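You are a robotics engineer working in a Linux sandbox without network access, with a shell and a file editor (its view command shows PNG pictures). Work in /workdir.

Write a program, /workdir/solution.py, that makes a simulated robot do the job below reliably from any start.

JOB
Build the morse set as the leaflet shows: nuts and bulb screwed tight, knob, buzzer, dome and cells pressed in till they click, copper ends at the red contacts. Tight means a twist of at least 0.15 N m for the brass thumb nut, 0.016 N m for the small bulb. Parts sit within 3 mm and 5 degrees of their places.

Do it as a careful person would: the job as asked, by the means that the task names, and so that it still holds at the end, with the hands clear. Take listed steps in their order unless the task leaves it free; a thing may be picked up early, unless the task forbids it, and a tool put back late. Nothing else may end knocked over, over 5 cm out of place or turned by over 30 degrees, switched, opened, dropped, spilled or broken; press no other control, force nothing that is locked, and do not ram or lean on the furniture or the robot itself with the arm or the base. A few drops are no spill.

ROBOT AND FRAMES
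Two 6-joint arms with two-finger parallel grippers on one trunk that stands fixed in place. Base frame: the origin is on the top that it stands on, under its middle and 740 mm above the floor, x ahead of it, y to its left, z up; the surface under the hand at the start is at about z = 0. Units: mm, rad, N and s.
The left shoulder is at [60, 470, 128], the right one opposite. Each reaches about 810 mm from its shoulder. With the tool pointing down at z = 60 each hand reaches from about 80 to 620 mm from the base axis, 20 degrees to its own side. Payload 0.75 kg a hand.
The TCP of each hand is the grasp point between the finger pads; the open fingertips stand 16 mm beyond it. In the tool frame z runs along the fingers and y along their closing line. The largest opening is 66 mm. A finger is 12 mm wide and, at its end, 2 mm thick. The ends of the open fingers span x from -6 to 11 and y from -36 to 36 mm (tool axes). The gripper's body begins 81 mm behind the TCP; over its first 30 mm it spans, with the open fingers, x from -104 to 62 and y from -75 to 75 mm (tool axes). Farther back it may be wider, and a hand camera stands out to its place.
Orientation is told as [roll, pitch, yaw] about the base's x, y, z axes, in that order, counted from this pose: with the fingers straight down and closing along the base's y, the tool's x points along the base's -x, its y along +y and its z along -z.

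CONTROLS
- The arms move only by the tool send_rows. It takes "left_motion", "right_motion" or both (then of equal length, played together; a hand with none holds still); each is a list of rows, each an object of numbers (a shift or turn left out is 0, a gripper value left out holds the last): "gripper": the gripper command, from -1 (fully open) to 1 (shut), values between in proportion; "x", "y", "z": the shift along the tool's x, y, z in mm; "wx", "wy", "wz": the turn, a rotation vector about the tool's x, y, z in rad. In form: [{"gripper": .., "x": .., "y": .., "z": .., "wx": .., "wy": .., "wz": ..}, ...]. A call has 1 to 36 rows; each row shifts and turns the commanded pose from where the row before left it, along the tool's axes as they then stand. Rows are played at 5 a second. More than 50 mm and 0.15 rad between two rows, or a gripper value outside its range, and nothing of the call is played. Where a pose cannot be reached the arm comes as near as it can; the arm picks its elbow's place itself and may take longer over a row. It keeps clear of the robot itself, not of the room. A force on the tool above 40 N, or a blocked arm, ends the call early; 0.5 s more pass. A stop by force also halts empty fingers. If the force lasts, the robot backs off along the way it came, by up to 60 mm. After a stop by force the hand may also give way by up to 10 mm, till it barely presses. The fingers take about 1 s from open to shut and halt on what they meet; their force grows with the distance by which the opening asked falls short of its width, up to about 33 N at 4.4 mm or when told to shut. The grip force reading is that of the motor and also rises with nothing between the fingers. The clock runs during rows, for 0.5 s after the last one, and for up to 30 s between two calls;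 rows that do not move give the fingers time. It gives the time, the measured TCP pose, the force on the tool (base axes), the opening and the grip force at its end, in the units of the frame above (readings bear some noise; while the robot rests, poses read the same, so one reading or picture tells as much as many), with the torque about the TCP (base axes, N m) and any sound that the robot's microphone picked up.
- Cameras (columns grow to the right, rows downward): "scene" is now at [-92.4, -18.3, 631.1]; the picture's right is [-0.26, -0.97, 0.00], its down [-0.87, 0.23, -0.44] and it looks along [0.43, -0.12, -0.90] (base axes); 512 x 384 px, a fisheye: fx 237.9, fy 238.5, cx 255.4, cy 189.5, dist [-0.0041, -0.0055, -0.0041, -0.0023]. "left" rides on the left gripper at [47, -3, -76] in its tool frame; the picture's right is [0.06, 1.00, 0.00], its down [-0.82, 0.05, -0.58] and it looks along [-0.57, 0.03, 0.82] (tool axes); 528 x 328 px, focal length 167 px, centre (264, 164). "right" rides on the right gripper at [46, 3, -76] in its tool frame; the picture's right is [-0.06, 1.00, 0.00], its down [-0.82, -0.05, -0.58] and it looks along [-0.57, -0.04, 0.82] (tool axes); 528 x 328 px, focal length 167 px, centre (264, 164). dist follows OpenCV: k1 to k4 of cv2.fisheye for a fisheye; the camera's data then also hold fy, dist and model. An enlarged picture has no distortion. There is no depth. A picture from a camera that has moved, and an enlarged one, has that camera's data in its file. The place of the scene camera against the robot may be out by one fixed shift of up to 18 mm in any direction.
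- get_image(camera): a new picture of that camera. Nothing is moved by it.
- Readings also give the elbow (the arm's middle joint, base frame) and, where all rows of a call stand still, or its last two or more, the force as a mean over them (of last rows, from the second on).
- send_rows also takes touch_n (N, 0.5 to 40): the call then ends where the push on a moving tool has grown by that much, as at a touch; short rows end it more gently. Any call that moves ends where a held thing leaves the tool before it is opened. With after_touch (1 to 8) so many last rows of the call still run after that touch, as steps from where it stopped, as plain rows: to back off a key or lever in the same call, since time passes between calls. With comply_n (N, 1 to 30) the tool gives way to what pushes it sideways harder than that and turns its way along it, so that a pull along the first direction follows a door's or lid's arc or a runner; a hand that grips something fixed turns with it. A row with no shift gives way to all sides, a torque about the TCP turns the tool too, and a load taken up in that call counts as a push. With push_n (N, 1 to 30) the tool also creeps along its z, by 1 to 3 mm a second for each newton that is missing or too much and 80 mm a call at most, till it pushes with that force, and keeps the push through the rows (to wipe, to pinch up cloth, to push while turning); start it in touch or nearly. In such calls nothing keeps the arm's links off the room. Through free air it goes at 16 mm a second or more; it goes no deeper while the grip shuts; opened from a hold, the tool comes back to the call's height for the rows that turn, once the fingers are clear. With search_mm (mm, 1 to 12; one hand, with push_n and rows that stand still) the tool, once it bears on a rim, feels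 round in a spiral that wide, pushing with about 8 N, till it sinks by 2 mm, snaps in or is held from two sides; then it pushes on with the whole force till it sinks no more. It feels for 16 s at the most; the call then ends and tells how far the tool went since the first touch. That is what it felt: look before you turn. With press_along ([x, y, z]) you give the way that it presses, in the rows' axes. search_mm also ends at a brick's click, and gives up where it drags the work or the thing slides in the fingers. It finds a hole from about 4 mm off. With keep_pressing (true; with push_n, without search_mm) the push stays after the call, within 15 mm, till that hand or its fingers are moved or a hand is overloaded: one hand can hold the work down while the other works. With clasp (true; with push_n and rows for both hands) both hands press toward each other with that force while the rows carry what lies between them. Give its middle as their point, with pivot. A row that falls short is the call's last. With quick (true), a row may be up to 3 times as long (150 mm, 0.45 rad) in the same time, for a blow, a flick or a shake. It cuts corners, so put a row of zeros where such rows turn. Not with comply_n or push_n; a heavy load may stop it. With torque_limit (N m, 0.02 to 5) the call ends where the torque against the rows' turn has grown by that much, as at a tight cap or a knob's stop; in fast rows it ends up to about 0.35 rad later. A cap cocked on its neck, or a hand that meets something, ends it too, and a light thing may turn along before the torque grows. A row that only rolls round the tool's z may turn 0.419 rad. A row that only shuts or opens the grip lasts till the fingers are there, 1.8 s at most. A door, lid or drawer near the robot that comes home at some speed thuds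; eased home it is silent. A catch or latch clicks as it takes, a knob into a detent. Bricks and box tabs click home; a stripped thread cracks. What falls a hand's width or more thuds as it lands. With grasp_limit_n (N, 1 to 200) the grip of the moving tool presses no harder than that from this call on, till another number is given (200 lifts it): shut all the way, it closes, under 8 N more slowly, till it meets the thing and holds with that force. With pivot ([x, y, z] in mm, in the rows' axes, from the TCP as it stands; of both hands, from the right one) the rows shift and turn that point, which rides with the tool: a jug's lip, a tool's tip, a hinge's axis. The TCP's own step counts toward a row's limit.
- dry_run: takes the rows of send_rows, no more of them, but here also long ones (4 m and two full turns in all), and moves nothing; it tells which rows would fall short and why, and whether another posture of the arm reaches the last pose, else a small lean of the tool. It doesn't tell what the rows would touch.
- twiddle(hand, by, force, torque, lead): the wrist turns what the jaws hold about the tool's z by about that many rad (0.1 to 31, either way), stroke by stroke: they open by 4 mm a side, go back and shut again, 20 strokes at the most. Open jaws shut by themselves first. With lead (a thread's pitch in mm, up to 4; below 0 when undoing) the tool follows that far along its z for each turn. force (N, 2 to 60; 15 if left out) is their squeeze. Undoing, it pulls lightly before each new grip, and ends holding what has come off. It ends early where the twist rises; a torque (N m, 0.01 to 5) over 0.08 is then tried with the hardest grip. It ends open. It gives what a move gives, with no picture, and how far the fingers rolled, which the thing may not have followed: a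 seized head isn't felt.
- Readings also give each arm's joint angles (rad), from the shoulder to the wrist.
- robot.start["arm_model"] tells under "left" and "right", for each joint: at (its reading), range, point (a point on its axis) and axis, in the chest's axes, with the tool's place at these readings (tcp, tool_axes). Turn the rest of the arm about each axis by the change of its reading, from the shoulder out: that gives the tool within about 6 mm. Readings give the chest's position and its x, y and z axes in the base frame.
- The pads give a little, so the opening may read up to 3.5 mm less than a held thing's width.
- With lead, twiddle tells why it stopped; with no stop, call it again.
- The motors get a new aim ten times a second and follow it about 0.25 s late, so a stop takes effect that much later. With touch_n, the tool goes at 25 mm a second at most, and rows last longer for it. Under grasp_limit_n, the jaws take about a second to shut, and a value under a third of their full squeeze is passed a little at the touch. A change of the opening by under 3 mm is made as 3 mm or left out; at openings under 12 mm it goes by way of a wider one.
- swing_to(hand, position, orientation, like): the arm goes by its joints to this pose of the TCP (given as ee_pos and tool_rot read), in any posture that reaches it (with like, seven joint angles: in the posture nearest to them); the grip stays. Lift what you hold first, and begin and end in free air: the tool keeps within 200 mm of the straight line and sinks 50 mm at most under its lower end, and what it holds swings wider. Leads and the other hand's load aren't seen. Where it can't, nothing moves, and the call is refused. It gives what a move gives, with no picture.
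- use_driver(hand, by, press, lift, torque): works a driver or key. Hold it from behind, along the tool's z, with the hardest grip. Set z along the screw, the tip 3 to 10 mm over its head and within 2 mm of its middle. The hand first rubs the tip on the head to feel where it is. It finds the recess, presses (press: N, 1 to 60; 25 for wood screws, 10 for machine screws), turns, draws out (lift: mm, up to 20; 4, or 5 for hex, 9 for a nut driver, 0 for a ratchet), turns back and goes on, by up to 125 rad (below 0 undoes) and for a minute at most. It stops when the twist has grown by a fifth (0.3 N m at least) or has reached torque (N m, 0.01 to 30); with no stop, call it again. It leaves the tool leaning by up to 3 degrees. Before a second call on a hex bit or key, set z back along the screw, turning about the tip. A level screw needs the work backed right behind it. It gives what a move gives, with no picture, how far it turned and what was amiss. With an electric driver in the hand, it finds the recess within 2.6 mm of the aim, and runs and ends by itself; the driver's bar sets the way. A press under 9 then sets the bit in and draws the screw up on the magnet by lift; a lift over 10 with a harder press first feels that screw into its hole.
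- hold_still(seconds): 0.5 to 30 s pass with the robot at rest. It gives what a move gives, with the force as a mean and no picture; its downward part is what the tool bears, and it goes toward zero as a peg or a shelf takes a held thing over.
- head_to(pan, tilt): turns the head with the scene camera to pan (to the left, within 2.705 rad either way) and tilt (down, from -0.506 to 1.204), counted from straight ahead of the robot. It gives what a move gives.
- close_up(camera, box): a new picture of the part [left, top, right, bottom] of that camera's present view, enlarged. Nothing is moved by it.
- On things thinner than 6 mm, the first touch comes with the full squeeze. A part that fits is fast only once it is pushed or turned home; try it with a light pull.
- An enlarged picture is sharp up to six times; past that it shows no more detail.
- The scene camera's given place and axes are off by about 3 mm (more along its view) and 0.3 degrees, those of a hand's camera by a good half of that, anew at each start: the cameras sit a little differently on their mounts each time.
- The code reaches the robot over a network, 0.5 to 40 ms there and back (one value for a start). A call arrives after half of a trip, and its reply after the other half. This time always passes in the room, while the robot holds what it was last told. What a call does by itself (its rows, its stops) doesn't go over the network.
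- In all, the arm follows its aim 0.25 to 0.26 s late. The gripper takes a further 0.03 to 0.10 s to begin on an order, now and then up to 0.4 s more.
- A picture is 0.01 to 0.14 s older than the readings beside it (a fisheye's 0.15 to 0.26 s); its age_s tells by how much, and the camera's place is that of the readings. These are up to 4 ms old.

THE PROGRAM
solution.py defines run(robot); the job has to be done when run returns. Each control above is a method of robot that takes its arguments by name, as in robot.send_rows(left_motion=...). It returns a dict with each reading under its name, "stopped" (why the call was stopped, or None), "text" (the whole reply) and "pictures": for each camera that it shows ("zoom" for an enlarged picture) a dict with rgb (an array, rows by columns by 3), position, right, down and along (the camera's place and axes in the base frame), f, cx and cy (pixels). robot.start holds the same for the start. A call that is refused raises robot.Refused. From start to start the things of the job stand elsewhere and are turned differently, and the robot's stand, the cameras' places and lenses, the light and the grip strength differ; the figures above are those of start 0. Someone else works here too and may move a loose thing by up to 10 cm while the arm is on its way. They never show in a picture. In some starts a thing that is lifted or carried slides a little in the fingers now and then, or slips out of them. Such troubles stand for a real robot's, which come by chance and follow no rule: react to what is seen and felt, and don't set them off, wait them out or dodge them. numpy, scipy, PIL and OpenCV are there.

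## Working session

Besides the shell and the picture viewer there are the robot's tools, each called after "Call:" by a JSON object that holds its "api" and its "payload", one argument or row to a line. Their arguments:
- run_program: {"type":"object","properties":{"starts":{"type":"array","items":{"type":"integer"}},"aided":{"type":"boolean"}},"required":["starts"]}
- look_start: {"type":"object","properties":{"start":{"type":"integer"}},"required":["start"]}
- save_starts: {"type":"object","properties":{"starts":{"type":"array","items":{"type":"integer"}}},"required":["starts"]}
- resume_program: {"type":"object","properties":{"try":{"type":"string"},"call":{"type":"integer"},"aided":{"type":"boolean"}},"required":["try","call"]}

Start 0 reads:
time: 0.0
left_ee_pos: [287.7, 17.2, 215.0]
left_tool_rot: [0.016, 0.009, -0.006]
left_wrist_force: [1.0, -0.7, 0.4]
left_moment: [0.02, -0.06, 0.03]
left_width: 66.0
left_grip_force: 0.0
left_joint angles: [1.105, 0.606, 0.0, 0.717, 0.0, 1.836, 1.1]
left_elbow: [159.1, 273.9, 340.8]
right_ee_pos: [365.3, -451.9, 254.6]
right_tool_rot: [-0.002, 0.012, 0.002]
right_wrist_force: [0.4, 0.7, 0.1]
right_moment: [0.0, 0.02, 0.0]
right_width: 66.0
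right_grip_force: 0.0
right_joint angles: [0.059, -0.166, 0.0, 1.669, -0.002, 1.653, 0.058]
right_elbow: [69.0, -469.1, 434.0]
chest position: [-0.1, -0.0, 127.9]
chest axes: [[1.0, 0.0, 0.0], [0.0, 1.0, 0.0], [0.0, 0.0, 1.0]]
head pan, tilt: [-0.265, 1.114]
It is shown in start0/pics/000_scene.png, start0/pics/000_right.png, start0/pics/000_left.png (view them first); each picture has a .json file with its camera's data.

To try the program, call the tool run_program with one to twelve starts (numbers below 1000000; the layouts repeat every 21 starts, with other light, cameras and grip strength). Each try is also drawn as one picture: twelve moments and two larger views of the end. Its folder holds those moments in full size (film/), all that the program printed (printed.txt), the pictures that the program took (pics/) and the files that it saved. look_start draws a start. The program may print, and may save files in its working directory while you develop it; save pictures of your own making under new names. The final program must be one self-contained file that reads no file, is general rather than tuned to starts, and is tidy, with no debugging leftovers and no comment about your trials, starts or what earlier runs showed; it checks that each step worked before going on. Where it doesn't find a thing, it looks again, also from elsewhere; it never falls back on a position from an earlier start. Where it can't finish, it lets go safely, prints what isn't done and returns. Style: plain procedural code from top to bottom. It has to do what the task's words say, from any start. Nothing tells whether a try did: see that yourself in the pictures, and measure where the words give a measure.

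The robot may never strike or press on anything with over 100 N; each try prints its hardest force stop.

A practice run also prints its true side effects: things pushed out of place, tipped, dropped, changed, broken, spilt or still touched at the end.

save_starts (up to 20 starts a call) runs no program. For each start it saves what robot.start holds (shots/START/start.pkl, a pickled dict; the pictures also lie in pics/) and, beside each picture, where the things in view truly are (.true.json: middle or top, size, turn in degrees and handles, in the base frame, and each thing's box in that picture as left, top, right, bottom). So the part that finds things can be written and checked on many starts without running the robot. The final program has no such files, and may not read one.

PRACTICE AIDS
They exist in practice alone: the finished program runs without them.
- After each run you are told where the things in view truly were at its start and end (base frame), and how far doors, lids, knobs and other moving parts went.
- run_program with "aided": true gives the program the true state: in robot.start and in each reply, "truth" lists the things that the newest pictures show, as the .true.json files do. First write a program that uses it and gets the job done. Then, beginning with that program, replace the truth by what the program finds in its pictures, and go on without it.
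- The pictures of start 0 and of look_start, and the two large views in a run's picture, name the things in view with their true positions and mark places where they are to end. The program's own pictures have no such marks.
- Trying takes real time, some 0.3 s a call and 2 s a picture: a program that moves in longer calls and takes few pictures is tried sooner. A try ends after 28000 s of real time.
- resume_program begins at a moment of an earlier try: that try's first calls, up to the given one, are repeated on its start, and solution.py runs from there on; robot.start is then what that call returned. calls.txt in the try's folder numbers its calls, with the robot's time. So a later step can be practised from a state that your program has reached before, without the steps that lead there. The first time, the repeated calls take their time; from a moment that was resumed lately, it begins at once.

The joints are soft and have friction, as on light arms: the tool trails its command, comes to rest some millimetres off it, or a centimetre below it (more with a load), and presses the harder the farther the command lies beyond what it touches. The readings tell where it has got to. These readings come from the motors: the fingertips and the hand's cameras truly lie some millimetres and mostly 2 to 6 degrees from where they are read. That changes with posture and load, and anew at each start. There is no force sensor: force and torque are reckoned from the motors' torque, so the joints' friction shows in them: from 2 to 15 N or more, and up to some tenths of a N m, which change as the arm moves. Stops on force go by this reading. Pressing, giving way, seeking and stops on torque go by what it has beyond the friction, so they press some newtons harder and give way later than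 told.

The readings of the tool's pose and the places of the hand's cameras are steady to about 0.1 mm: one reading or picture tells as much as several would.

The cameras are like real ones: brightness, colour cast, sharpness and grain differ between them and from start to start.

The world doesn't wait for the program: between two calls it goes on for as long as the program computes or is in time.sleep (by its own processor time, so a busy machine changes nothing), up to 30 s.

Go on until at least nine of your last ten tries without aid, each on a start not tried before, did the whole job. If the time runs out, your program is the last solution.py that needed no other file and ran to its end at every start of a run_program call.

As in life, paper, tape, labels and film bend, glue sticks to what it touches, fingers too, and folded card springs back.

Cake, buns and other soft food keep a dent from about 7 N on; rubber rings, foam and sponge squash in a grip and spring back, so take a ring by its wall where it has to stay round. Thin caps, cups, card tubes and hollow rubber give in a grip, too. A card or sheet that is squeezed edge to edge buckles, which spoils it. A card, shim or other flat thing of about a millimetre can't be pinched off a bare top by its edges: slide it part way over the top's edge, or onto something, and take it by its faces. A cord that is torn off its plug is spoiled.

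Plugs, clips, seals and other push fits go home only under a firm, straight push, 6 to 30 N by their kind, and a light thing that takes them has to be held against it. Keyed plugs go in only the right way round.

```bash
cd /workdir; ls -laR . | head -50; nproc; free -g; python3 -c "import cv2, numpy, scipy; print(cv2.__version__, numpy.__version__, scipy.__version__)"; python3 --version; cat start0/pics/*.json
```

```text
.:
total 16
drwxr-xr-x  4 agent agent 4096 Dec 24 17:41 .
drwxr-xr-x 22 root  root  4096 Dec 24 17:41 ..
drwxr-xr-x  2 agent agent 4096 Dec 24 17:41 pics
drwxr-xr-x  3 agent agent 4096 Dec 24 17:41 start0

./pics:
total 8
drwxr-xr-x 2 agent agent 4096 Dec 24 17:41 .
drwxr-xr-x 4 agent agent 4096 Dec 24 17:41 ..

./start0:
total 12
drwxr-xr-x 3 agent agent 4096 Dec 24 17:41 .
drwxr-xr-x 4 agent agent 4096 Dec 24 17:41 ..
drwxr-xr-x 2 agent agent 4096 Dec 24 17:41 pics

./start0/pics:
total 728
drwxr-xr-x 2 agent agent   4096 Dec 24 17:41 .
drwxr-xr-x 3 agent agent   4096 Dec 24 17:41 ..
-rw-r--r-- 1 agent agent    191 Jan  1  1970 000_left.json
-rw-r--r-- 1 agent agent 239990 Jan  1  1970 000_left.png
-rw-r--r-- 1 agent agent    196 Jan  1  1970 000_right.json
-rw-r--r-- 1 agent agent 185381 Jan  1  1970 000_right.png
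-rw-r--r-- 1 agent agent    274 Jan  1  1970 000_scene.json
-rw-r--r-- 1 agent agent 292918 Jan  1  1970 000_scene.png
2
               total        used        free      shared  buff/cache   available
Mem:               3           0           3           0           0           3
Swap:              0           0           0
4.12.0 2.3.5 1.16.1
Python 3.13.15
{"position": [241.8, 13.8, 290.8], "right": [-0.055, 0.9984, 0.0145], "down": [0.8215, 0.037, 0.569], "along": [0.5676, 0.0432, -0.8222], "f": 166.6, "cx": 264.0, "cy": 164.0, "age_s": 0.053}{"position": [320.1, -448.7, 331.8], "right": [0.0578, 0.9983, -0.005], "down": [0.8237, -0.0448, 0.5652], "along": [0.564, -0.0367, -0.8249], "f": 166.6, "cx": 264.0, "cy": 164.0, "age_s": 0.049}{"position": [-92.4, -18.3, 631.1], "right": [-0.2618, -0.9651, 0.0], "down": [-0.8661, 0.235, -0.4412], "along": [0.4258, -0.1155, -0.8974], "f": 237.9, "cx": 255.4, "cy": 189.5, "fy": 238.5, "dist": [-0.0041, -0.0055, -0.0041, -0.0023], "model": "fisheye", "age_s": 0.243}
```

View /workdir/start0/pics/000_scene.png

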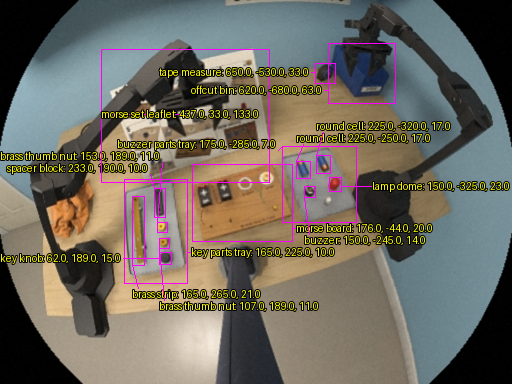

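View /workdir/start0/pics/000_left.png

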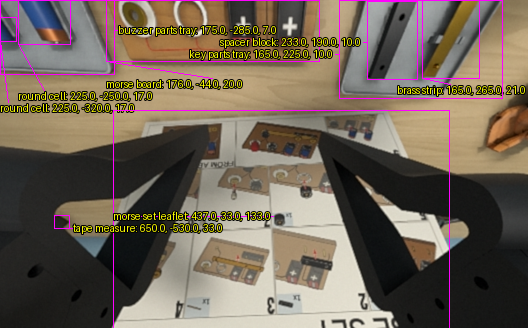

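View /workdir/start0/pics/000_right.png

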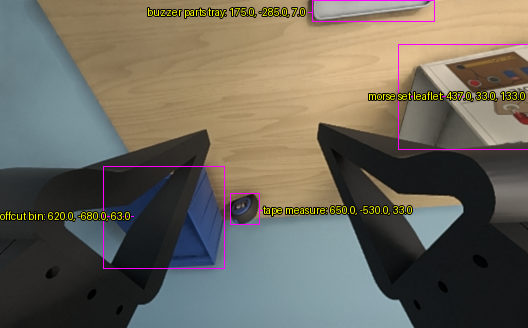

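Call:
{"api": "save_starts", "payload": {
  "starts": [0,1,2,3,4,5,6,7,8,9,10,11,12,13,14,15,16,17,18,19]
}}

```text
shots/0: start.pkl, pics/000_scene.true.json, pics/000_right.true.json, pics/000_left.true.json
shots/1: start.pkl, pics/000_scene.true.json, pics/000_right.true.json, pics/000_left.true.json
shots/2: start.pkl, pics/000_scene.true.json, pics/000_right.true.json, pics/000_left.true.json
shots/3: start.pkl, pics/000_scene.true.json, pics/000_right.true.json, pics/000_left.true.json
shots/4: start.pkl, pics/000_scene.true.json, pics/000_right.true.json, pics/000_left.true.json
shots/5: start.pkl, pics/000_scene.true.json, pics/000_right.true.json, pics/000_left.true.json
shots/6: start.pkl, pics/000_scene.true.json, pics/000_right.true.json, pics/000_left.true.json
shots/7: start.pkl, pics/000_scene.true.json, pics/000_right.true.json, pics/000_left.true.json
shots/8: start.pkl, pics/000_scene.true.json, pics/000_right.true.json, pics/000_left.true.json
shots/9: start.pkl, pics/000_scene.true.json, pics/000_right.true.json, pics/000_left.true.json
shots/10: start.pkl, pics/000_scene.true.json, pics/000_right.true.json, pics/000_left.true.json
shots/11: start.pkl, pics/000_scene.true.json, pics/000_right.true.json, pics/000_left.true.json
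shots/12: start.pkl, pics/000_scene.true.json, pics/000_right.true.json, pics/000_left.true.json
shots/13: start.pkl, pics/000_scene.true.json, pics/000_right.true.json, pics/000_left.true.json
shots/14: start.pkl, pics/000_scene.true.json, pics/000_right.true.json, pics/000_left.true.json
shots/15: start.pkl, pics/000_scene.true.json, pics/000_right.true.json, pics/000_left.true.json
shots/16: start.pkl, pics/000_scene.true.json, pics/000_right.true.json, pics/000_left.true.json
shots/17: start.pkl, pics/000_scene.true.json, pics/000_right.true.json, pics/000_left.true.json
shots/18: start.pkl, pics/000_scene.true.json, pics/000_right.true.json, pics/000_left.true.json
shots/19: start.pkl, pics/000_scene.true.json, pics/000_right.true.json, pics/000_left.true.json
```

Call:
{"api": "look_start", "payload": {
  "start": 1
}}

```text
time: 0.0
left_ee_pos: [396.6, 469.7, 284.4]
left_tool_rot: [0.002, 0.016, 0.0]
left_wrist_force: [0.2, -0.4, 0.5]
left_moment: [-0.03, -0.04, 0.01]
left_width: 66.0
left_grip_force: 0.1
left_joint angles: [0.002, -0.051, 0.0, 1.442, -0.002, 1.766, 0.002]
left_elbow: [104.1, 470.0, 431.1]
right_ee_pos: [370.8, -408.9, 290.3]
right_tool_rot: [-0.005, 0.014, 0.0]
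right_wrist_force: [0.9, -0.1, 0.6]
right_moment: [0.0, -0.05, 0.01]
right_width: 66.0
right_grip_force: 0.0
right_joint angles: [0.195, -0.113, 0.0, 1.492, -0.002, 1.778, 0.195]
right_elbow: [84.9, -465.1, 433.2]
chest position: [-0.0, 0.1, 128.0]
chest axes: [[1.0, 0.0, 0.0], [0.0, 1.0, 0.0], [0.0, 0.0, 1.0]]
head pan, tilt: [0.436, 1.201]
pictures: runs/002_start1/pics/000_scene.png, runs/002_start1/pics/000_right.png, runs/002_start1/pics/000_left.png
```

```bash
cd /workdir; cat shots/0/pics/000_scene.true.json; echo; python3 -c "
import pickle
d=pickle.load(open('shots/0/start.pkl','rb'))
for k,v in d.items():
    if k=='pictures':
        for c,p in v.items(): print(c,{a:(b if a!='rgb' else b.shape) for a,b in p.items()})
    else: print(k,repr(v))
"
```

```text
{"time_s": 0.0, "things": [{"name": "morse board", "centre": [176.0, -44.0, 20.0], "size": [250.0, 170.0, 39.0], "yaw": -88.0, "tilt": 0, "foot_top_z": [0.0, 39.0], "box": [192, 164, 292, 241]}, {"name": "spacer block", "centre": [233.0, 190.0, 10.0], "size": [85.0, 22.0, 12.0], "yaw": 0.0, "tilt": 0, "foot_top_z": [4.0, 16.0], "box": [154, 188, 165, 217]}, {"name": "brass strip", "centre": [165.0, 265.0, 21.0], "size": [210.0, 20.0, 10.0], "yaw": 0.0, "tilt": 0, "foot_top_z": [16.0, 26.0], "box": [132, 196, 144, 265]}, {"name": "brass thumb nut", "centre": [153.0, 189.0, 11.0], "size": [25.0, 25.0, 14.0], "yaw": 90.0, "tilt": 0, "foot_top_z": [4.0, 19.0], "box": [157, 222, 167, 232]}, {"name": "brass thumb nut", "centre": [107.0, 189.0, 11.0], "size": [25.0, 25.0, 14.0], "yaw": 90.0, "tilt": 0, "foot_top_z": [4.0, 19.0], "box": [159, 238, 169, 248]}, {"name": "round cell", "centre": [225.0, -250.0, 17.0], "size": [26.0, 50.0, 26.0], "yaw": -90.0, "tilt": 0, "foot_top_z": [4.0, 30.0], "box": [296, 161, 310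, 178]}, {"name": "round cell", "centre": [225.0, -320.0, 17.0], "size": [26.0, 50.0, 26.0], "yaw": 90.0, "tilt": 0, "foot_top_z": [4.0, 30.0], "box": [316, 155, 330, 173]}, {"name": "key knob", "centre": [62.0, 189.0, 15.0], "size": [30.0, 30.0, 21.0], "yaw": 90.0, "tilt": 0, "foot_top_z": [4.0, 25.0], "box": [159, 252, 171, 264]}, {"name": "buzzer", "centre": [150.0, -245.0, 14.0], "size": [30.0, 30.0, 20.0], "yaw": 90.0, "tilt": 0, "foot_top_z": [4.0, 24.0], "box": [304, 186, 315, 197]}, {"name": "lamp dome", "centre": [150.0, -325.0, 23.0], "size": [30.0, 30.0, 38.0], "yaw": 90.0, "tilt": 0, "foot_top_z": [4.0, 42.0], "box": [329, 177, 341, 191]}, {"name": "morse set leaflet", "centre": [437.0, 33.0, 133.0], "size": [420.0, 193.0, 265.0], "yaw": -85.0, "tilt": 0, "foot_top_z": [0.0, 265.0], "box": [101, 49, 269, 182]}, {"name": "key parts tray", "centre": [165.0, 225.0, 10.0], "size": [170.0, 270.0, 19.0], "yaw": -90.0, "tilt": 0, "foot_top_z": [0.0, 19.0], "box": [124, 179, 187, 283]}, {"name": "buzzer parts tray", "centre": [175.0, -285.0, 7.0], "size": [170.0, 220.0, 13.0], "yaw": -90.0, "tilt": 0, "foot_top_z": [0.0, 13.0], "box": [282, 146, 356, 222]}, {"name": "tape measure", "centre": [650.0, -530.0, 33.0], "size": [72.0, 32.0, 67.0], "yaw": -70.0, "tilt": 1, "foot_top_z": [0.0, 67.0], "box": [315, 63, 335, 83]}, {"name": "offcut bin", "centre": [620.0, -680.0, 63.0], "size": [150.0, 235.0, 125.0], "yaw": -90.0, "tilt": 0, "foot_top_z": [0.0, 125.0], "handles": [[506.0, -680.0, 65.0]], "box": [328, 43, 395, 103]}]}
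stopped None
text 'time: 0.0\nleft_ee_pos: [287.7, 17.2, 215.0]\nleft_tool_rot: [0.016, 0.009, -0.006]\nleft_wrist_force: [1.0, -0.7, 0.4]\nleft_moment: [0.02, -0.06, 0.03]\nleft_width: 66.0\nleft_grip_force: 0.0\nleft_joint angles: [1.105, 0.606, 0.0, 0.717, 0.0, 1.836, 1.1]\nleft_elbow: [159.1, 273.9, 340.8]\nright_ee_pos: [365.3, -451.9, 254.6]\nright_tool_rot: [-0.002, 0.012, 0.002]\nright_wrist_force: [0.4, 0.7, 0.1]\nright_moment: [0.0, 0.02, 0.0]\nright_width: 66.0\nright_grip_force: 0.0\nright_joint angles: [0.059, -0.166, 0.0, 1.669, -0.002, 1.653, 0.058]\nright_elbow: [69.0, -469.1, 434.0]\nchest position: [-0.1, -0.0, 127.9]\nchest axes: [[1.0, 0.0, 0.0], [0.0, 1.0, 0.0], [0.0, 0.0, 1.0]]\nhead pan, tilt: [-0.265, 1.114]'
time 0.0
left_ee_pos [287.7, 17.2, 215.0]
left_tool_rot [0.016, 0.009, -0.006]
left_wrist_force [1.0, -0.7, 0.4]
left_moment [0.02, -0.06, 0.03]
left_width 66.0
left_grip_force 0.0
left_joint angles [1.105, 0.606, 0.0, 0.717, 0.0, 1.836, 1.1]
left_elbow [159.1, 273.9, 340.8]
right_ee_pos [365.3, -451.9, 254.6]
right_tool_rot [-0.002, 0.012, 0.002]
right_wrist_force [0.4, 0.7, 0.1]
right_moment [0.0, 0.02, 0.0]
right_width 66.0
right_grip_force 0.0
right_joint angles [0.059, -0.166, 0.0, 1.669, -0.002, 1.653, 0.058]
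right_elbow [69.0, -469.1, 434.0]
chest position [-0.1, -0.0, 127.9]
chest axes [[1.0, 0.0, 0.0], [0.0, 1.0, 0.0], [0.0, 0.0, 1.0]]
head pan, tilt [-0.265, 1.114]
scene {'position': array([-92.4, -18.3, 631.1]), 'right': array([-0.2618, -0.9651,  0.    ]), 'down': array([-0.8661,  0.235 , -0.4412]), 'along': array([ 0.4258, -0.1155, -0.8974]), 'f': 237.9, 'cx': 255.4, 'cy': 189.5, 'fy': 238.5, 'dist': array([-0.0041, -0.0055, -0.0041, -0.0023]), 'model': 'fisheye', 'age_s': 0.243, 'rgb': (384, 512, 3)}
right {'position': array([ 320.1, -448.7,  331.8]), 'right': array([ 0.0578,  0.9983, -0.005 ]), 'down': array([ 0.8237, -0.0448,  0.5652]), 'along': array([ 0.564 , -0.0367, -0.8249]), 'f': 166.6, 'cx': 264.0, 'cy': 164.0, 'age_s': 0.049, 'rgb': (328, 528, 3)}
left {'position': array([241.8,  13.8, 290.8]), 'right': array([-0.055 ,  0.9984,  0.0145]), 'down': array([0.8215, 0.037 , 0.569 ]), 'along': array([ 0.5676,  0.0432, -0.8222]), 'f': 166.6, 'cx': 264.0, 'cy': 164.0, 'age_s': 0.053, 'rgb': (328, 528, 3)}
arm_model {'left': {'at': [1.10514, 0.60528, 0.0, 0.7175, 0.0007, 1.83678, 1.09886], 'range': [[-3.05433, 3.05433], [-1.81514, 1.22173], [0.0, 0.0], [0.03491, 3.10669], [-3.05433, 3.05433], [-1.8326, 2.19911], [-3.05433, 3.05433]], 'point': [[60.0, 470.0, -48.0], [60.0, 470.0, 0.0], [60.0, 470.0, 0.0], [158.6, 273.7, 212.9], [245.7, 100.5, 262.0], [289.2, 13.9, 286.5], [288.3, 15.5, 181.8]], 'axis': [[0.0, 0.0, -1.0], [0.8935, 0.449, 0.0], [0.0, 0.0, 0.0], [0.8935, 0.449, 0.0], [-0.4353, 0.8662, -0.2456], [0.8936, 0.4489, -0.0006], [0.0086, -0.0157, 0.9998]], 'slides': [False, False, False, False, False, False, False], 'tcp': [287.6, 17.0, 86.8], 'tool_axes': [[-1.0, 0.0056, 0.0079], [0.0057, 0.9999, 0.0156], [-0.0078, 0.0157, -0.9998]]}, 'right': {'at': [0.06004, -0.16598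, 0.0, 1.66801, -0.00175, 1.65248, 0.05794], 'range': [[-3.05433, 3.05433], [-1.81514, 1.22173], [0.0, 0.0], [0.03491, 3.10669], [-3.05433, 3.05433], [-1.8326, 2.19911], [-3.05433, 3.05433]], 'point': [[60.0, -470.0, -48.0], [60.0, -470.0, 0.0], [60.0, -470.0, 0.0], [69.2, -469.4, 305.8], [268.3, -457.5, 319.5], [367.9, -451.5, 326.3], [366.6, -451.7, 221.6]], 'axis': [[0.0, 0.0, 1.0], [-0.0601, 0.9982, 0.0], [0.0, 0.0, 0.0], [-0.0601, 0.9982, 0.0], [0.9958, 0.0599, 0.0687], [-0.0599, 0.9982, -0.0017], [-0.0128, -0.0025, -0.9999]], 'slides': [False, False, False, False, False, False, False], 'tcp': [365.4, -452.0, 126.6], 'tool_axes': [[-0.9999, -0.0012, 0.012], [-0.0012, 1.0, -0.0025], [-0.012, -0.0025, -0.9999]]}}
```

View /workdir/runs/002_start1/pics/000_scene.png

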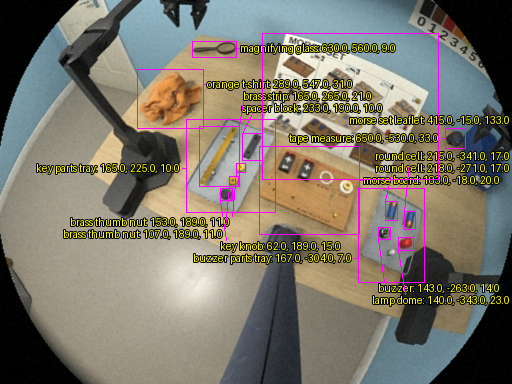

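```bash
cd /workdir; python3 - <<'E'
import json,glob
for s in range(20):
    d={}
    for c in ['scene','left','right']:
        for t in json.load(open(f'shots/{s}/pics/000_{c}.true.json'))['things']:
            d[(t['name'],tuple(t['centre']))]=t
    print('---',s)
    print('; '.join(f"{t['name']} {t['centre'][0]:.0f},{t['centre'][1]:.0f},{t['centre'][2]:.0f} y{t['yaw']:.0f}" for t in d.values()))
E
cat > solution.py <<'E'
import numpy as np
from PIL import Image
def run(robot):
    r = robot.head_to(pan=0.0, tilt=0.85)
    print(r['text'])
    r = robot.get_image(camera='scene')
    print(r['text'])
    for i,box in enumerate([[150,90,360,250],[165,100,255,168],[255,100,345,168],[165,160,255,228],[255,160,345,228]]):
        r = robot.close_up(camera='scene', box=box)
        print(r['text'], {k:(v if k!='rgb' else v.shape) for k,v in r['pictures']['zoom'].items()})
E
```

```text
--- 0
morse board 176,-44,20 y-88; spacer block 233,190,10 y0; brass strip 165,265,21 y0; brass thumb nut 153,189,11 y90; brass thumb nut 107,189,11 y90; round cell 225,-250,17 y-90; round cell 225,-320,17 y90; key knob 62,189,15 y90; buzzer 150,-245,14 y90; lamp dome 150,-325,23 y90; morse set leaflet 437,33,133 y-85; key parts tray 165,225,10 y-90; buzzer parts tray 175,-285,7 y-90; tape measure 650,-530,33 y-70; offcut bin 620,-680,63 y-90
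--- 1Traceback (most recent call last):
  File "<stdin>", line 8, in <module>
  File "<stdin>", line 8, in <genexpr>
KeyError: 'yaw'
```

Call:
{"api": "run_program", "payload": {
  "starts": [1]
}}

```text
start 1: the program ran to its end; ended at 1 s after 7 calls; force stops 0; side effects: none; picture: runs/003_start1/film.png
truly, at the start (base frame, mm): morse board middle [183.0, -18.0, 20.0], turned -90.0 degrees; spacer block middle [233.0, 190.0, 10.0], turned 0.0 degrees; brass strip middle [165.0, 265.0, 21.0], turned 0.0 degrees; brass thumb nut middle [153.0, 189.0, 11.0], turned 90.0 degrees; brass thumb nut middle [107.0, 189.0, 11.0], turned 90.0 degrees; round cell middle [218.0, -271.0, 17.0], turned -92.0 degrees; round cell middle [215.0, -341.0, 17.0], turned 88.0 degrees; key knob middle [62.0, 189.0, 15.0], turned 90.0 degrees; buzzer middle [143.0, -263.0, 14.0], turned 88.0 degrees; lamp dome middle [140.0, -343.0, 23.0], turned 88.0 degrees; orange t-shirt middle [289.0, 547.0, 31.0], its own corners (two of the hem, then the upper outer ends) [[321.0, 558.0, 9.0], [295.0, 565.0, 1.0], [231.0, 633.0, 1.0], [316.0, 447.0, 2.0]], the middle of its top edge [245.0, 530.0, 2.0], 21% lying open; buzzer parts tray middle [167.0, -304.0, 7.0], turned -92.0 degrees; magnifying glass middle [630.0, 560.0, 9.0], turned -65.0 degrees; tape measure middle [650.0, -530.0, 33.0], turned -70.0 degrees; key parts tray middle [165.0, 225.0, 10.0], turned -90.0 degrees; morse set leaflet middle [415.0, -15.0, 133.0], turned -89.0 degrees
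truly, at the end (base frame, mm): morse board middle [183.0, -18.0, 20.0], turned -90.0 degrees; spacer block middle [233.0, 190.0, 10.0], turned 0.0 degrees; brass strip middle [165.0, 265.0, 21.0], turned 0.0 degrees; brass thumb nut middle [153.0, 189.0, 11.0], turned 90.0 degrees; brass thumb nut middle [107.0, 189.0, 11.0], turned 90.0 degrees; round cell middle [218.0, -271.0, 17.0], turned -92.0 degrees; round cell middle [215.0, -341.0, 17.0], turned 88.0 degrees; key knob middle [62.0, 189.0, 15.0], turned 90.0 degrees; buzzer middle [143.0, -263.0, 14.0], turned 88.0 degrees; lamp dome middle [140.0, -343.0, 23.0], turned 88.0 degrees; orange t-shirt middle [289.0, 547.0, 31.0], its own corners (two of the hem, then the upper outer ends) [[321.0, 558.0, 9.0], [295.0, 565.0, 1.0], [231.0, 633.0, 1.0], [316.0, 447.0, 2.0]], the middle of its top edge [245.0, 530.0, 2.0], 21% lying open; buzzer parts tray middle [167.0, -304.0, 7.0], turned -92.0 degrees; magnifying glass middle [630.0, 560.0, 9.0], turned -65.0 degrees; tape measure middle [650.0, -530.0, 33.0], turned -70.0 degrees; felt disc middle [518.0, -337.0, 680.0], turned 90.0 degrees; disc board middle [590.0, -375.0, 670.0], turned 90.0 degrees
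time: 1.3
left_ee_pos: [396.7, 469.7, 284.3]
left_tool_rot: [0.002, 0.016, 0.0]
left_wrist_force: [2.5, -0.5, 2.6]
left_moment: [0.04, 0.26, 0.01]
left_width: 66.0
left_grip_force: 0.1
left_joint angles: [0.002, -0.051, 0.0, 1.442, -0.002, 1.765, 0.002]
left_elbow: [104.1, 470.0, 431.1]
right_ee_pos: [370.7, -408.7, 290.3]
right_tool_rot: [-0.004, 0.014, 0.0]
right_wrist_force: [-0.7, 0.5, -0.7]
right_moment: [-0.13, 0.03, -0.04]
right_width: 66.0
right_grip_force: 0.1
right_joint angles: [0.195, -0.113, 0.0, 1.492, -0.002, 1.778, 0.195]
right_elbow: [84.9, -465.1, 433.2]
chest position: [-0.0, 0.1, 128.0]
chest axes: [[1.0, 0.0, 0.0], [0.0, 1.0, 0.0], [0.0, 0.0, 1.0]]
head pan, tilt: [0.0, 0.85]
taken
2.12 times; it has an f, cx and cy of its own {'position': array([-69.9,  -0. , 652.4]), 'right': array([-6.e-04, -1.e+00,  0.e+00]), 'down': array([-7.514e-01,  5.000e-04, -6.599e-01]), 'along': array([ 6.599e-01, -4.000e-04, -7.514e-01]), 'f': 505.1, 'cx': 257.1, 'cy': 306.5, 'age_s': 0.191, 'rgb': (512, 512, 3)}
5.12 times; it has an f, cx and cy of its own {'position': array([-69.9,  -0. , 652.4]), 'right': array([-7.e-04, -1.e+00,  0.e+00]), 'down': array([-7.514e-01,  5.000e-04, -6.599e-01]), 'along': array([ 6.599e-01, -4.000e-04, -7.514e-01]), 'f': 1219.1, 'cx': 513.9, 'cy': 565.0, 'age_s': 0.168, 'rgb': (512, 512, 3)}
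5.13 times; it has an f, cx and cy of its own {'position': array([-69.9,  -0. , 652.4]), 'right': array([-7.e-04, -1.e+00,  0.e+00]), 'down': array([-7.514e-01,  5.000e-04, -6.599e-01]), 'along': array([ 6.599e-01, -4.000e-04, -7.514e-01]), 'f': 1220.8, 'cx': 1.9, 'cy': 565.0, 'age_s': 0.178, 'rgb': (512, 512, 3)}
5.35 times; it has an f, cx and cy of its own {'position': array([-69.9,  -0. , 652.4]), 'right': array([-7.e-04, -1.e+00,  0.e+00]), 'down': array([-7.513e-01,  5.000e-04, -6.599e-01]), 'along': array([ 6.599e-01, -5.000e-04, -7.514e-01]), 'f': 1273.3, 'cx': 514.0, 'cy': 229.9, 'age_s': 0.165, 'rgb': (512, 512, 3)}
5.36 times; it has an f, cx and cy of its own {'position': array([-69.9,  -0. , 652.4]), 'right': array([-7.e-04, -1.e+00,  0.e+00]), 'down': array([-7.513e-01,  5.000e-04, -6.599e-01]), 'along': array([ 6.599e-01, -5.000e-04, -7.513e-01]), 'f': 1275.1, 'cx': 2.0, 'cy': 229.8, 'age_s': 0.175, 'rgb': (512, 512, 3)}
```

```bash
cd /workdir; ls -R runs/003_start1; cat runs/003_start1/calls.txt; python3 - <<'E'
import json,glob
for s in range(20):
    d={}
    for c in ['scene','left','right']:
        for t in json.load(open(f'shots/{s}/pics/000_{c}.true.json'))['things']:
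            d[(t['name'],tuple(t['centre']))]=t
    print('---',s)
    print('; '.join(f"{t['name']} {t['centre'][0]:.0f},{t['centre'][1]:.0f},{t['centre'][2]:.0f} y{t.get('yaw',0):.0f}" for t in d.values()))
E
```

```text
runs/003_start1:
calls.txt
film
film.png
pics
printed.txt
solution.py

runs/003_start1/film:
00_0s.png
01_0s.png
02_0s.png
03_1s.png
04_1s.png
05_1s.png
06_1s.png
07_1s.png
08_1s.png
09_1s.png
10_1s.png
11_1s.png

runs/003_start1/pics:
000_left.json
000_left.png
000_right.json
000_right.png
000_scene.json
000_scene.png
002_scene.json
002_scene.png
003_zoom.json
003_zoom.png
004_zoom.json
004_zoom.png
005_zoom.json
005_zoom.png
006_zoom.json
006_zoom.png
007_zoom.json
007_zoom.png
1 1.3 s head_to
2 1.3 s get_image
3 1.3 s close_up
4 1.4 s close_up
5 1.4 s close_up
6 1.4 s close_up
7 1.4 s close_up
--- 0
morse board 176,-44,20 y-88; spacer block 233,190,10 y0; brass strip 165,265,21 y0; brass thumb nut 153,189,11 y90; brass thumb nut 107,189,11 y90; round cell 225,-250,17 y-90; round cell 225,-320,17 y90; key knob 62,189,15 y90; buzzer 150,-245,14 y90; lamp dome 150,-325,23 y90; morse set leaflet 437,33,133 y-85; key parts tray 165,225,10 y-90; buzzer parts tray 175,-285,7 y-90; tape measure 650,-530,33 y-70; offcut bin 620,-680,63 y-90
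--- 1
morse board 183,-18,20 y-90; spacer block 233,190,10 y0; brass strip 165,265,21 y0; brass thumb nut 153,189,11 y90; brass thumb nut 107,189,11 y90; round cell 218,-271,17 y-92; round cell 215,-341,17 y88; key knob 62,189,15 y90; buzzer 143,-263,14 y88; lamp dome 140,-343,23 y88; orange t-shirt 289,547,31 y0; buzzer parts tray 167,-304,7 y-92; magnifying glass 630,560,9 y-65; tape measure 650,-530,33 y-70; key parts tray 165,225,10 y-90; morse set leaflet 415,-15,133 y-89
--- 2
morse board 159,-10,20 y-89; spacer block 231,191,10 y1; brass strip 162,265,21 y1; brass thumb nut 151,189,11 y91; brass thumb nut 105,188,11 y91; round cell 227,-235,17 y-92; round cell 224,-305,17 y88; key knob 60,188,15 y91; buzzer 152,-227,14 y88; lamp dome 149,-307,23 y88; morse set leaflet 435,-4,133 y-90; buzzer parts tray 176,-268,7 y-92; key parts tray 163,225,10 y-89; tape measure 650,-530,33 y-70
--- 3
morse board 158,-11,20 y-85; spacer block 236,201,10 y1; brass strip 167,275,21 y1; brass thumb nut 156,199,11 y91; brass thumb nut 110,198,11 y91; round cell 227,-265,17 y-95; round cell 220,-335,17 y85; key knob 65,197,15 y91; buzzer 152,-253,14 y85; lamp dome 145,-333,23 y85; morse set leaflet 448,-119,133 y-80; buzzer parts tray 174,-295,7 y-95; key parts tray 167,235,10 y-89; tape measure 650,-530,33 y-70
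--- 4
morse board 177,-18,20 y-94; spacer block 245,194,10 y1; brass strip 175,268,21 y1; brass thumb nut 165,191,11 y91; brass thumb nut 119,191,11 y91; round cell 220,-255,17 y-88; round cell 222,-325,17 y92; key knob 74,190,15 y91; buzzer 145,-252,14 y92; lamp dome 147,-332,23 y92; morse set leaflet 457,-56,133 y-93; key parts tray 176,228,10 y-89; buzzer parts tray 171,-292,7 y-88; tape measure 650,-530,33 y-70; offcut bin 620,-680,63 y-90
--- 5
morse board 179,-48,20 y-84; spacer block 237,202,10 y3; brass strip 165,273,21 y3; brass thumb nut 157,197,11 y93; brass thumb nut 111,194,11 y93; round cell 224,-258,17 y-93; round cell 220,-328,17 y87; key knob 66,192,15 y93; buzzer 149,-249,14 y87; lamp dome 145,-329,23 y87; orange t-shirt 289,547,31 y0; magnifying glass 630,560,9 y-65; morse set leaflet 422,-126,133 y-87; buzzer parts tray 172,-290,7 y-93; key parts tray 167,233,10 y-87
--- 6
morse board 180,-16,20 y-83; spacer block 241,189,10 y-2; brass strip 175,266,21 y-2; brass thumb nut 161,190,11 y88; brass thumb nut 115,191,11 y88; round cell 225,-240,17 y-97; round cell 217,-310,17 y83; key knob 70,192,15 y88; buzzer 151,-227,14 y83; lamp dome 142,-306,23 y83; morse set leaflet 452,26,133 y-98; key parts tray 174,226,10 y-92; buzzer parts tray 171,-269,7 y-97; felt disc 518,-337,680 y90
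--- 7
morse board 182,-27,20 y-84; spacer block 241,198,10 y1; brass strip 171,271,21 y1; brass thumb nut 161,195,11 y91; brass thumb nut 115,194,11 y91; round cell 219,-256,17 y-87; round cell 223,-326,17 y93; key knob 70,193,15 y91; buzzer 144,-255,14 y93; lamp dome 148,-335,23 y93; morse set leaflet 427,-142,133 y-98; key parts tray 172,231,10 y-89; buzzer parts tray 171,-293,7 y-87; tape measure 650,-530,33 y-70; offcut bin 620,-680,63 y-90
--- 8
morse board 154,-42,20 y-87; spacer block 233,190,10 y0; brass strip 165,265,21 y0; brass thumb nut 153,189,11 y90; brass thumb nut 107,189,11 y90; round cell 222,-242,17 y-90; round cell 222,-312,17 y90; key knob 62,189,15 y90; buzzer 147,-237,14 y90; lamp dome 147,-317,23 y90; morse set leaflet 437,-130,133 y-95; orange t-shirt 289,547,31 y0; buzzer parts tray 172,-277,7 y-90; magnifying glass 630,560,9 y-65; key parts tray 165,225,10 y-90
--- 9
morse board 150,-55,20 y-89; spacer block 233,190,10 y0; brass strip 165,265,21 y0; brass thumb nut 153,189,11 y90; brass thumb nut 107,189,11 y90; round cell 216,-253,17 y-85; round cell 222,-322,17 y95; key knob 62,189,15 y90; buzzer 141,-254,14 y95; lamp dome 148,-334,23 y95; orange t-shirt 289,547,31 y0; buzzer parts tray 169,-292,7 y-85; magnifying glass 630,560,9 y-65; morse set leaflet 418,-120,133 y-89; key parts tray 165,225,10 y-90; tape measure 650,-530,33 y-70
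--- 10
morse board 180,-28,20 y-73; spacer block 240,198,10 y-1; brass strip 174,274,21 y-1; brass thumb nut 160,198,11 y89; brass thumb nut 114,199,11 y89; round cell 218,-265,17 y-91; round cell 217,-335,17 y89; key knob 69,200,15 y89; buzzer 143,-259,14 y89; lamp dome 142,-339,23 y89; morse set leaflet 448,65,133 y-88; buzzer parts tray 167,-300,7 y-91; key parts tray 173,234,10 y-91; tape measure 650,-530,33 y-70; felt disc 518,-337,680 y90
--- 11
morse board 173,-27,20 y-86; spacer block 233,190,10 y0; brass strip 165,265,21 y0; brass thumb nut 153,189,11 y90; brass thumb nut 107,189,11 y90; round cell 222,-245,17 y-93; round cell 218,-315,17 y87; key knob 62,189,15 y90; buzzer 147,-237,14 y87; small bulb 100,-275,19 y87; lamp dome 143,-317,23 y87; orange t-shirt 289,547,31 y0; magnifying glass 630,560,9 y-65; buzzer parts tray 170,-278,7 y-93; key parts tray 165,225,10 y-90; felt disc 518,-337,680 y90
--- 12
morse board 170,-7,20 y-94; spacer block 233,190,10 y0; brass strip 165,265,21 y0; brass thumb nut 153,189,11 y90; brass thumb nut 107,189,11 y90; round cell 224,-256,17 y-93; round cell 220,-326,17 y87; key knob 62,189,15 y90; buzzer 150,-247,14 y87; lamp dome 145,-327,23 y87; morse set leaflet 440,36,133 y-95; buzzer parts tray 172,-288,7 y-93; key parts tray 165,225,10 y-90
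--- 13
morse board 150,-32,20 y-90; spacer block 233,190,10 y0; brass strip 165,265,21 y0; brass thumb nut 153,189,11 y90; brass thumb nut 107,189,11 y90; round cell 225,-258,17 y-95; round cell 219,-328,17 y85; key knob 62,189,15 y90; buzzer 151,-247,14 y85; small bulb 102,-283,19 y85; lamp dome 144,-326,23 y85; orange t-shirt 289,547,31 y0; magnifying glass 630,560,9 y-65; buzzer parts tray 172,-289,7 y-95; key parts tray 165,225,10 y-90; felt disc 518,-337,680 y90
--- 14
morse board 178,-43,20 y-85; spacer block 233,190,10 y0; brass strip 165,265,21 y0; brass thumb nut 153,189,11 y90; brass thumb nut 107,189,11 y90; round cell 219,-267,17 y-90; round cell 219,-337,17 y90; key knob 62,189,15 y90; buzzer 144,-262,14 y90; lamp dome 144,-342,23 y90; orange t-shirt 289,547,31 y0; buzzer parts tray 169,-302,7 y-90; magnifying glass 630,560,9 y-65; morse set leaflet 440,-83,133 y-93; key parts tray 165,225,10 y-90
--- 15
morse board 152,-48,20 y-89; spacer block 233,188,10 y-2; brass strip 167,265,21 y-2; brass thumb nut 153,189,11 y88; brass thumb nut 107,191,11 y88; round cell 225,-267,17 y-94; round cell 220,-337,17 y86; key knob 62,193,15 y88; buzzer 150,-258,14 y86; lamp dome 145,-337,23 y86; morse set leaflet 443,71,133 y-83; key parts tray 166,225,10 y-92; tape measure 650,-530,33 y-70; buzzer parts tray 173,-299,7 y-94; offcut bin 620,-680,63 y-90
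--- 16
morse board 178,-37,20 y-95; spacer block 235,195,10 y2; brass strip 164,267,21 y2; brass thumb nut 155,191,11 y92; brass thumb nut 110,189,11 y92; round cell 225,-250,17 y-90; round cell 225,-320,17 y90; key knob 65,187,15 y92; buzzer 150,-245,14 y90; lamp dome 150,-325,23 y90; morse set leaflet 409,-127,133 y-88; key parts tray 166,227,10 y-88; buzzer parts tray 175,-285,7 y-90; tape measure 650,-530,33 y-70; offcut bin 620,-680,63 y-90
--- 17
morse board 161,-51,20 y-86; spacer block 233,190,10 y0; brass strip 165,265,21 y0; brass thumb nut 153,189,11 y90; brass thumb nut 107,189,11 y90; round cell 225,-250,17 y-90; round cell 225,-320,17 y90; key knob 62,189,15 y90; buzzer 150,-245,14 y90; lamp dome 150,-325,23 y90; orange t-shirt 289,547,31 y0; magnifying glass 630,560,9 y-65; buzzer parts tray 175,-285,7 y-90; key parts tray 165,225,10 y-90; tape measure 650,-530,33 y-70; felt disc 518,-337,680 y90
--- 18
morse board 159,-10,20 y-91; spacer block 236,192,10 y1; brass strip 166,265,21 y1; brass thumb nut 156,189,11 y91; brass thumb nut 110,188,11 y91; round cell 228,-253,17 y-93; round cell 225,-323,17 y87; key knob 65,187,15 y91; buzzer 154,-245,14 y87; lamp dome 150,-324,23 y87; morse set leaflet 443,23,133 y-97; key parts tray 167,225,10 y-89; buzzer parts tray 177,-286,7 y-93; felt disc 518,-337,680 y90
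--- 19
morse board 160,-25,20 y-86; spacer block 230,198,10 y-1; brass strip 164,275,21 y-1; brass thumb nut 150,199,11 y89; brass thumb nut 104,200,11 y89; round cell 219,-249,17 y-84; round cell 225,-319,17 y96; key knob 59,201,15 y89; buzzer 143,-251,14 y96; small bulb 103,-295,19 y96; lamp dome 151,-331,23 y96; morse set leaflet 438,-65,133 y-93; key parts tray 163,235,10 y-91; buzzer parts tray 172,-289,7 y-84; tape measure 650,-530,33 y-70; disc board 590,-375,670 y90
```

View /workdir/runs/003_start1/pics/003_zoom.png

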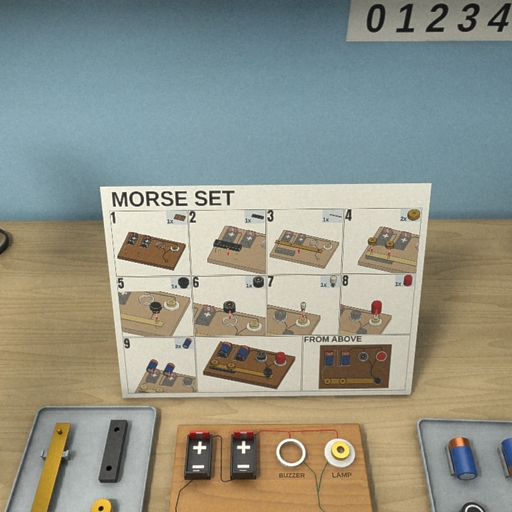

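View /workdir/runs/003_start1/film.png

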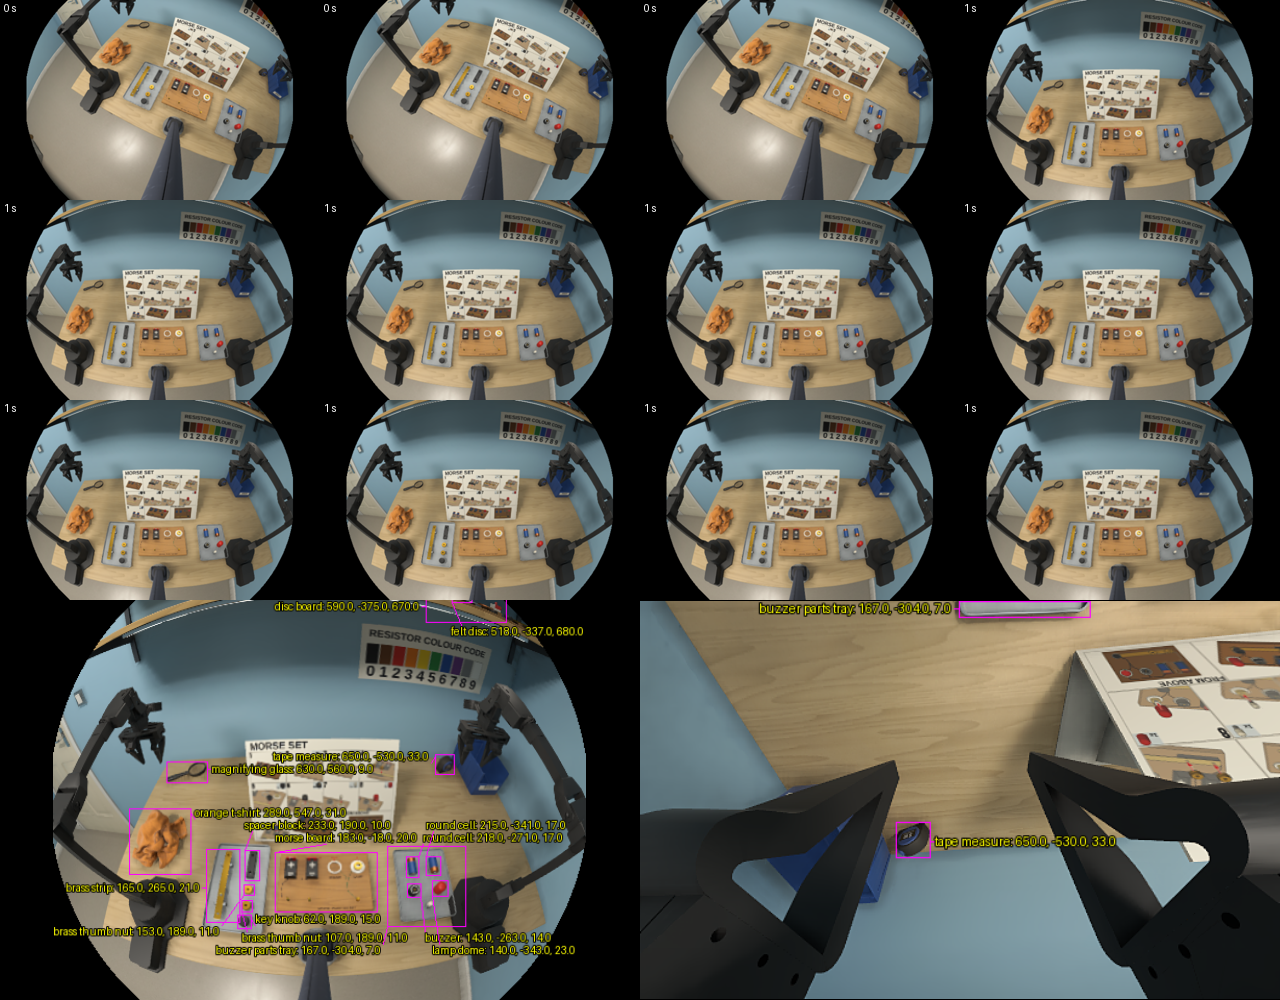

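```bash
cd /workdir; mkdir -p tmp; python3 - <<'E'
from PIL import Image
ims=[Image.open(f'runs/003_start1/pics/00{i}_zoom.png') for i in (4,5,6,7)]
W=Image.new('RGB',(1024,1024))
for i,im in enumerate(ims): W.paste(im,((i%2)*512,(i//2)*512))
W.save('tmp/a.png')
E
```

```text
(no output)
```

View /workdir/tmp/a.png

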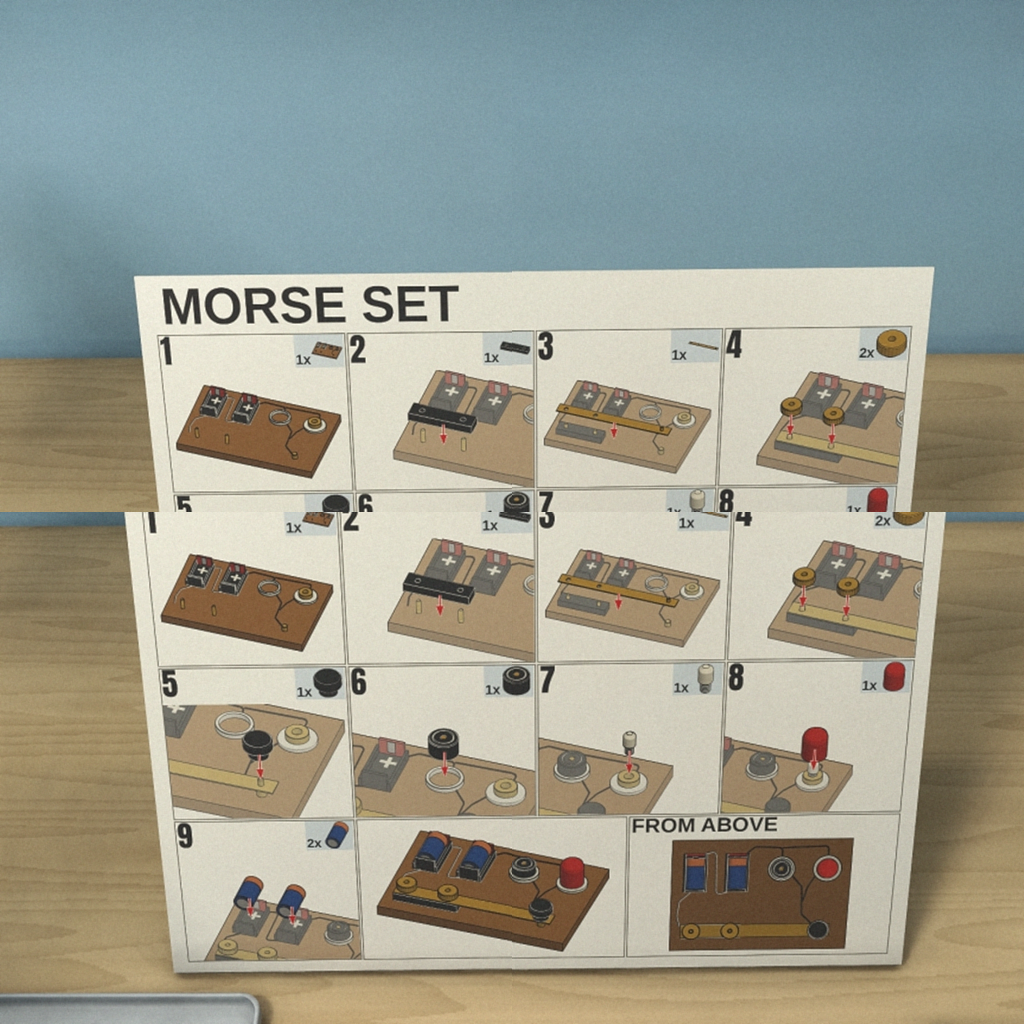

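```bash
cd /workdir; cat > solution.py <<'E'
import numpy as np, pickle
from PIL import Image
def proj(p, X):
    d = np.array(X)-p['position']
    x,y,z = d@p['right'], d@p['down'], d@p['along']
    r=np.hypot(x,y); th=np.arctan2(r,z); k=p['dist']
    td=th*(1+k[0]*th**2+k[1]*th**4+k[2]*th**6+k[3]*th**8)
    return p['cx']+p['f']*td*x/r, p['cy']+p['fy']*td*y/r
def run(robot):
    print(robot.start.keys())
    print(robot.start.get('truth'))
    r = robot.head_to(pan=0.0, tilt=1.2)
    print(r.keys())
    r = robot.get_image(camera='scene')
    print(r.keys())
    p=r['pictures']['scene']
    for X in [(183,-18,10),(220,225,10),(110,225,10),(170,-304,10)]:
        u,v=proj(p,X)
        h=48 if X[1]==-18 else 40
        r = robot.close_up(camera='scene', box=[u-h,v-h,u+h,v+h])
        print(r['text'], {k:(v if k!='rgb' else v.shape) for k,v in r['pictures']['zoom'].items()})
        print(r.get('truth'))
E
cat > tmp/mont.py <<'E'
import sys
from PIL import Image
def mont(files,out,cols=2,scale=1.0):
    ims=[Image.open(f).convert('RGB') if isinstance(f,str) else Image.fromarray(f) for f in files]
    ims=[i.resize((int(i.width*scale),int(i.height*scale)),Image.LANCZOS) if scale!=1 else i for i in ims]
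    w=max(i.width for i in ims);h=max(i.height for i in ims)
    rows=(len(ims)+cols-1)//cols
    W=Image.new('RGB',(w*cols,h*rows))
    for i,im in enumerate(ims): W.paste(im,((i%cols)*w,(i//cols)*h))
    W.save(out)
if __name__=='__main__':
    mont(sys.argv[3:],'/workdir/tmp/a.png',int(sys.argv[1]),float(sys.argv[2]))
E
```

```text
(no output)
```

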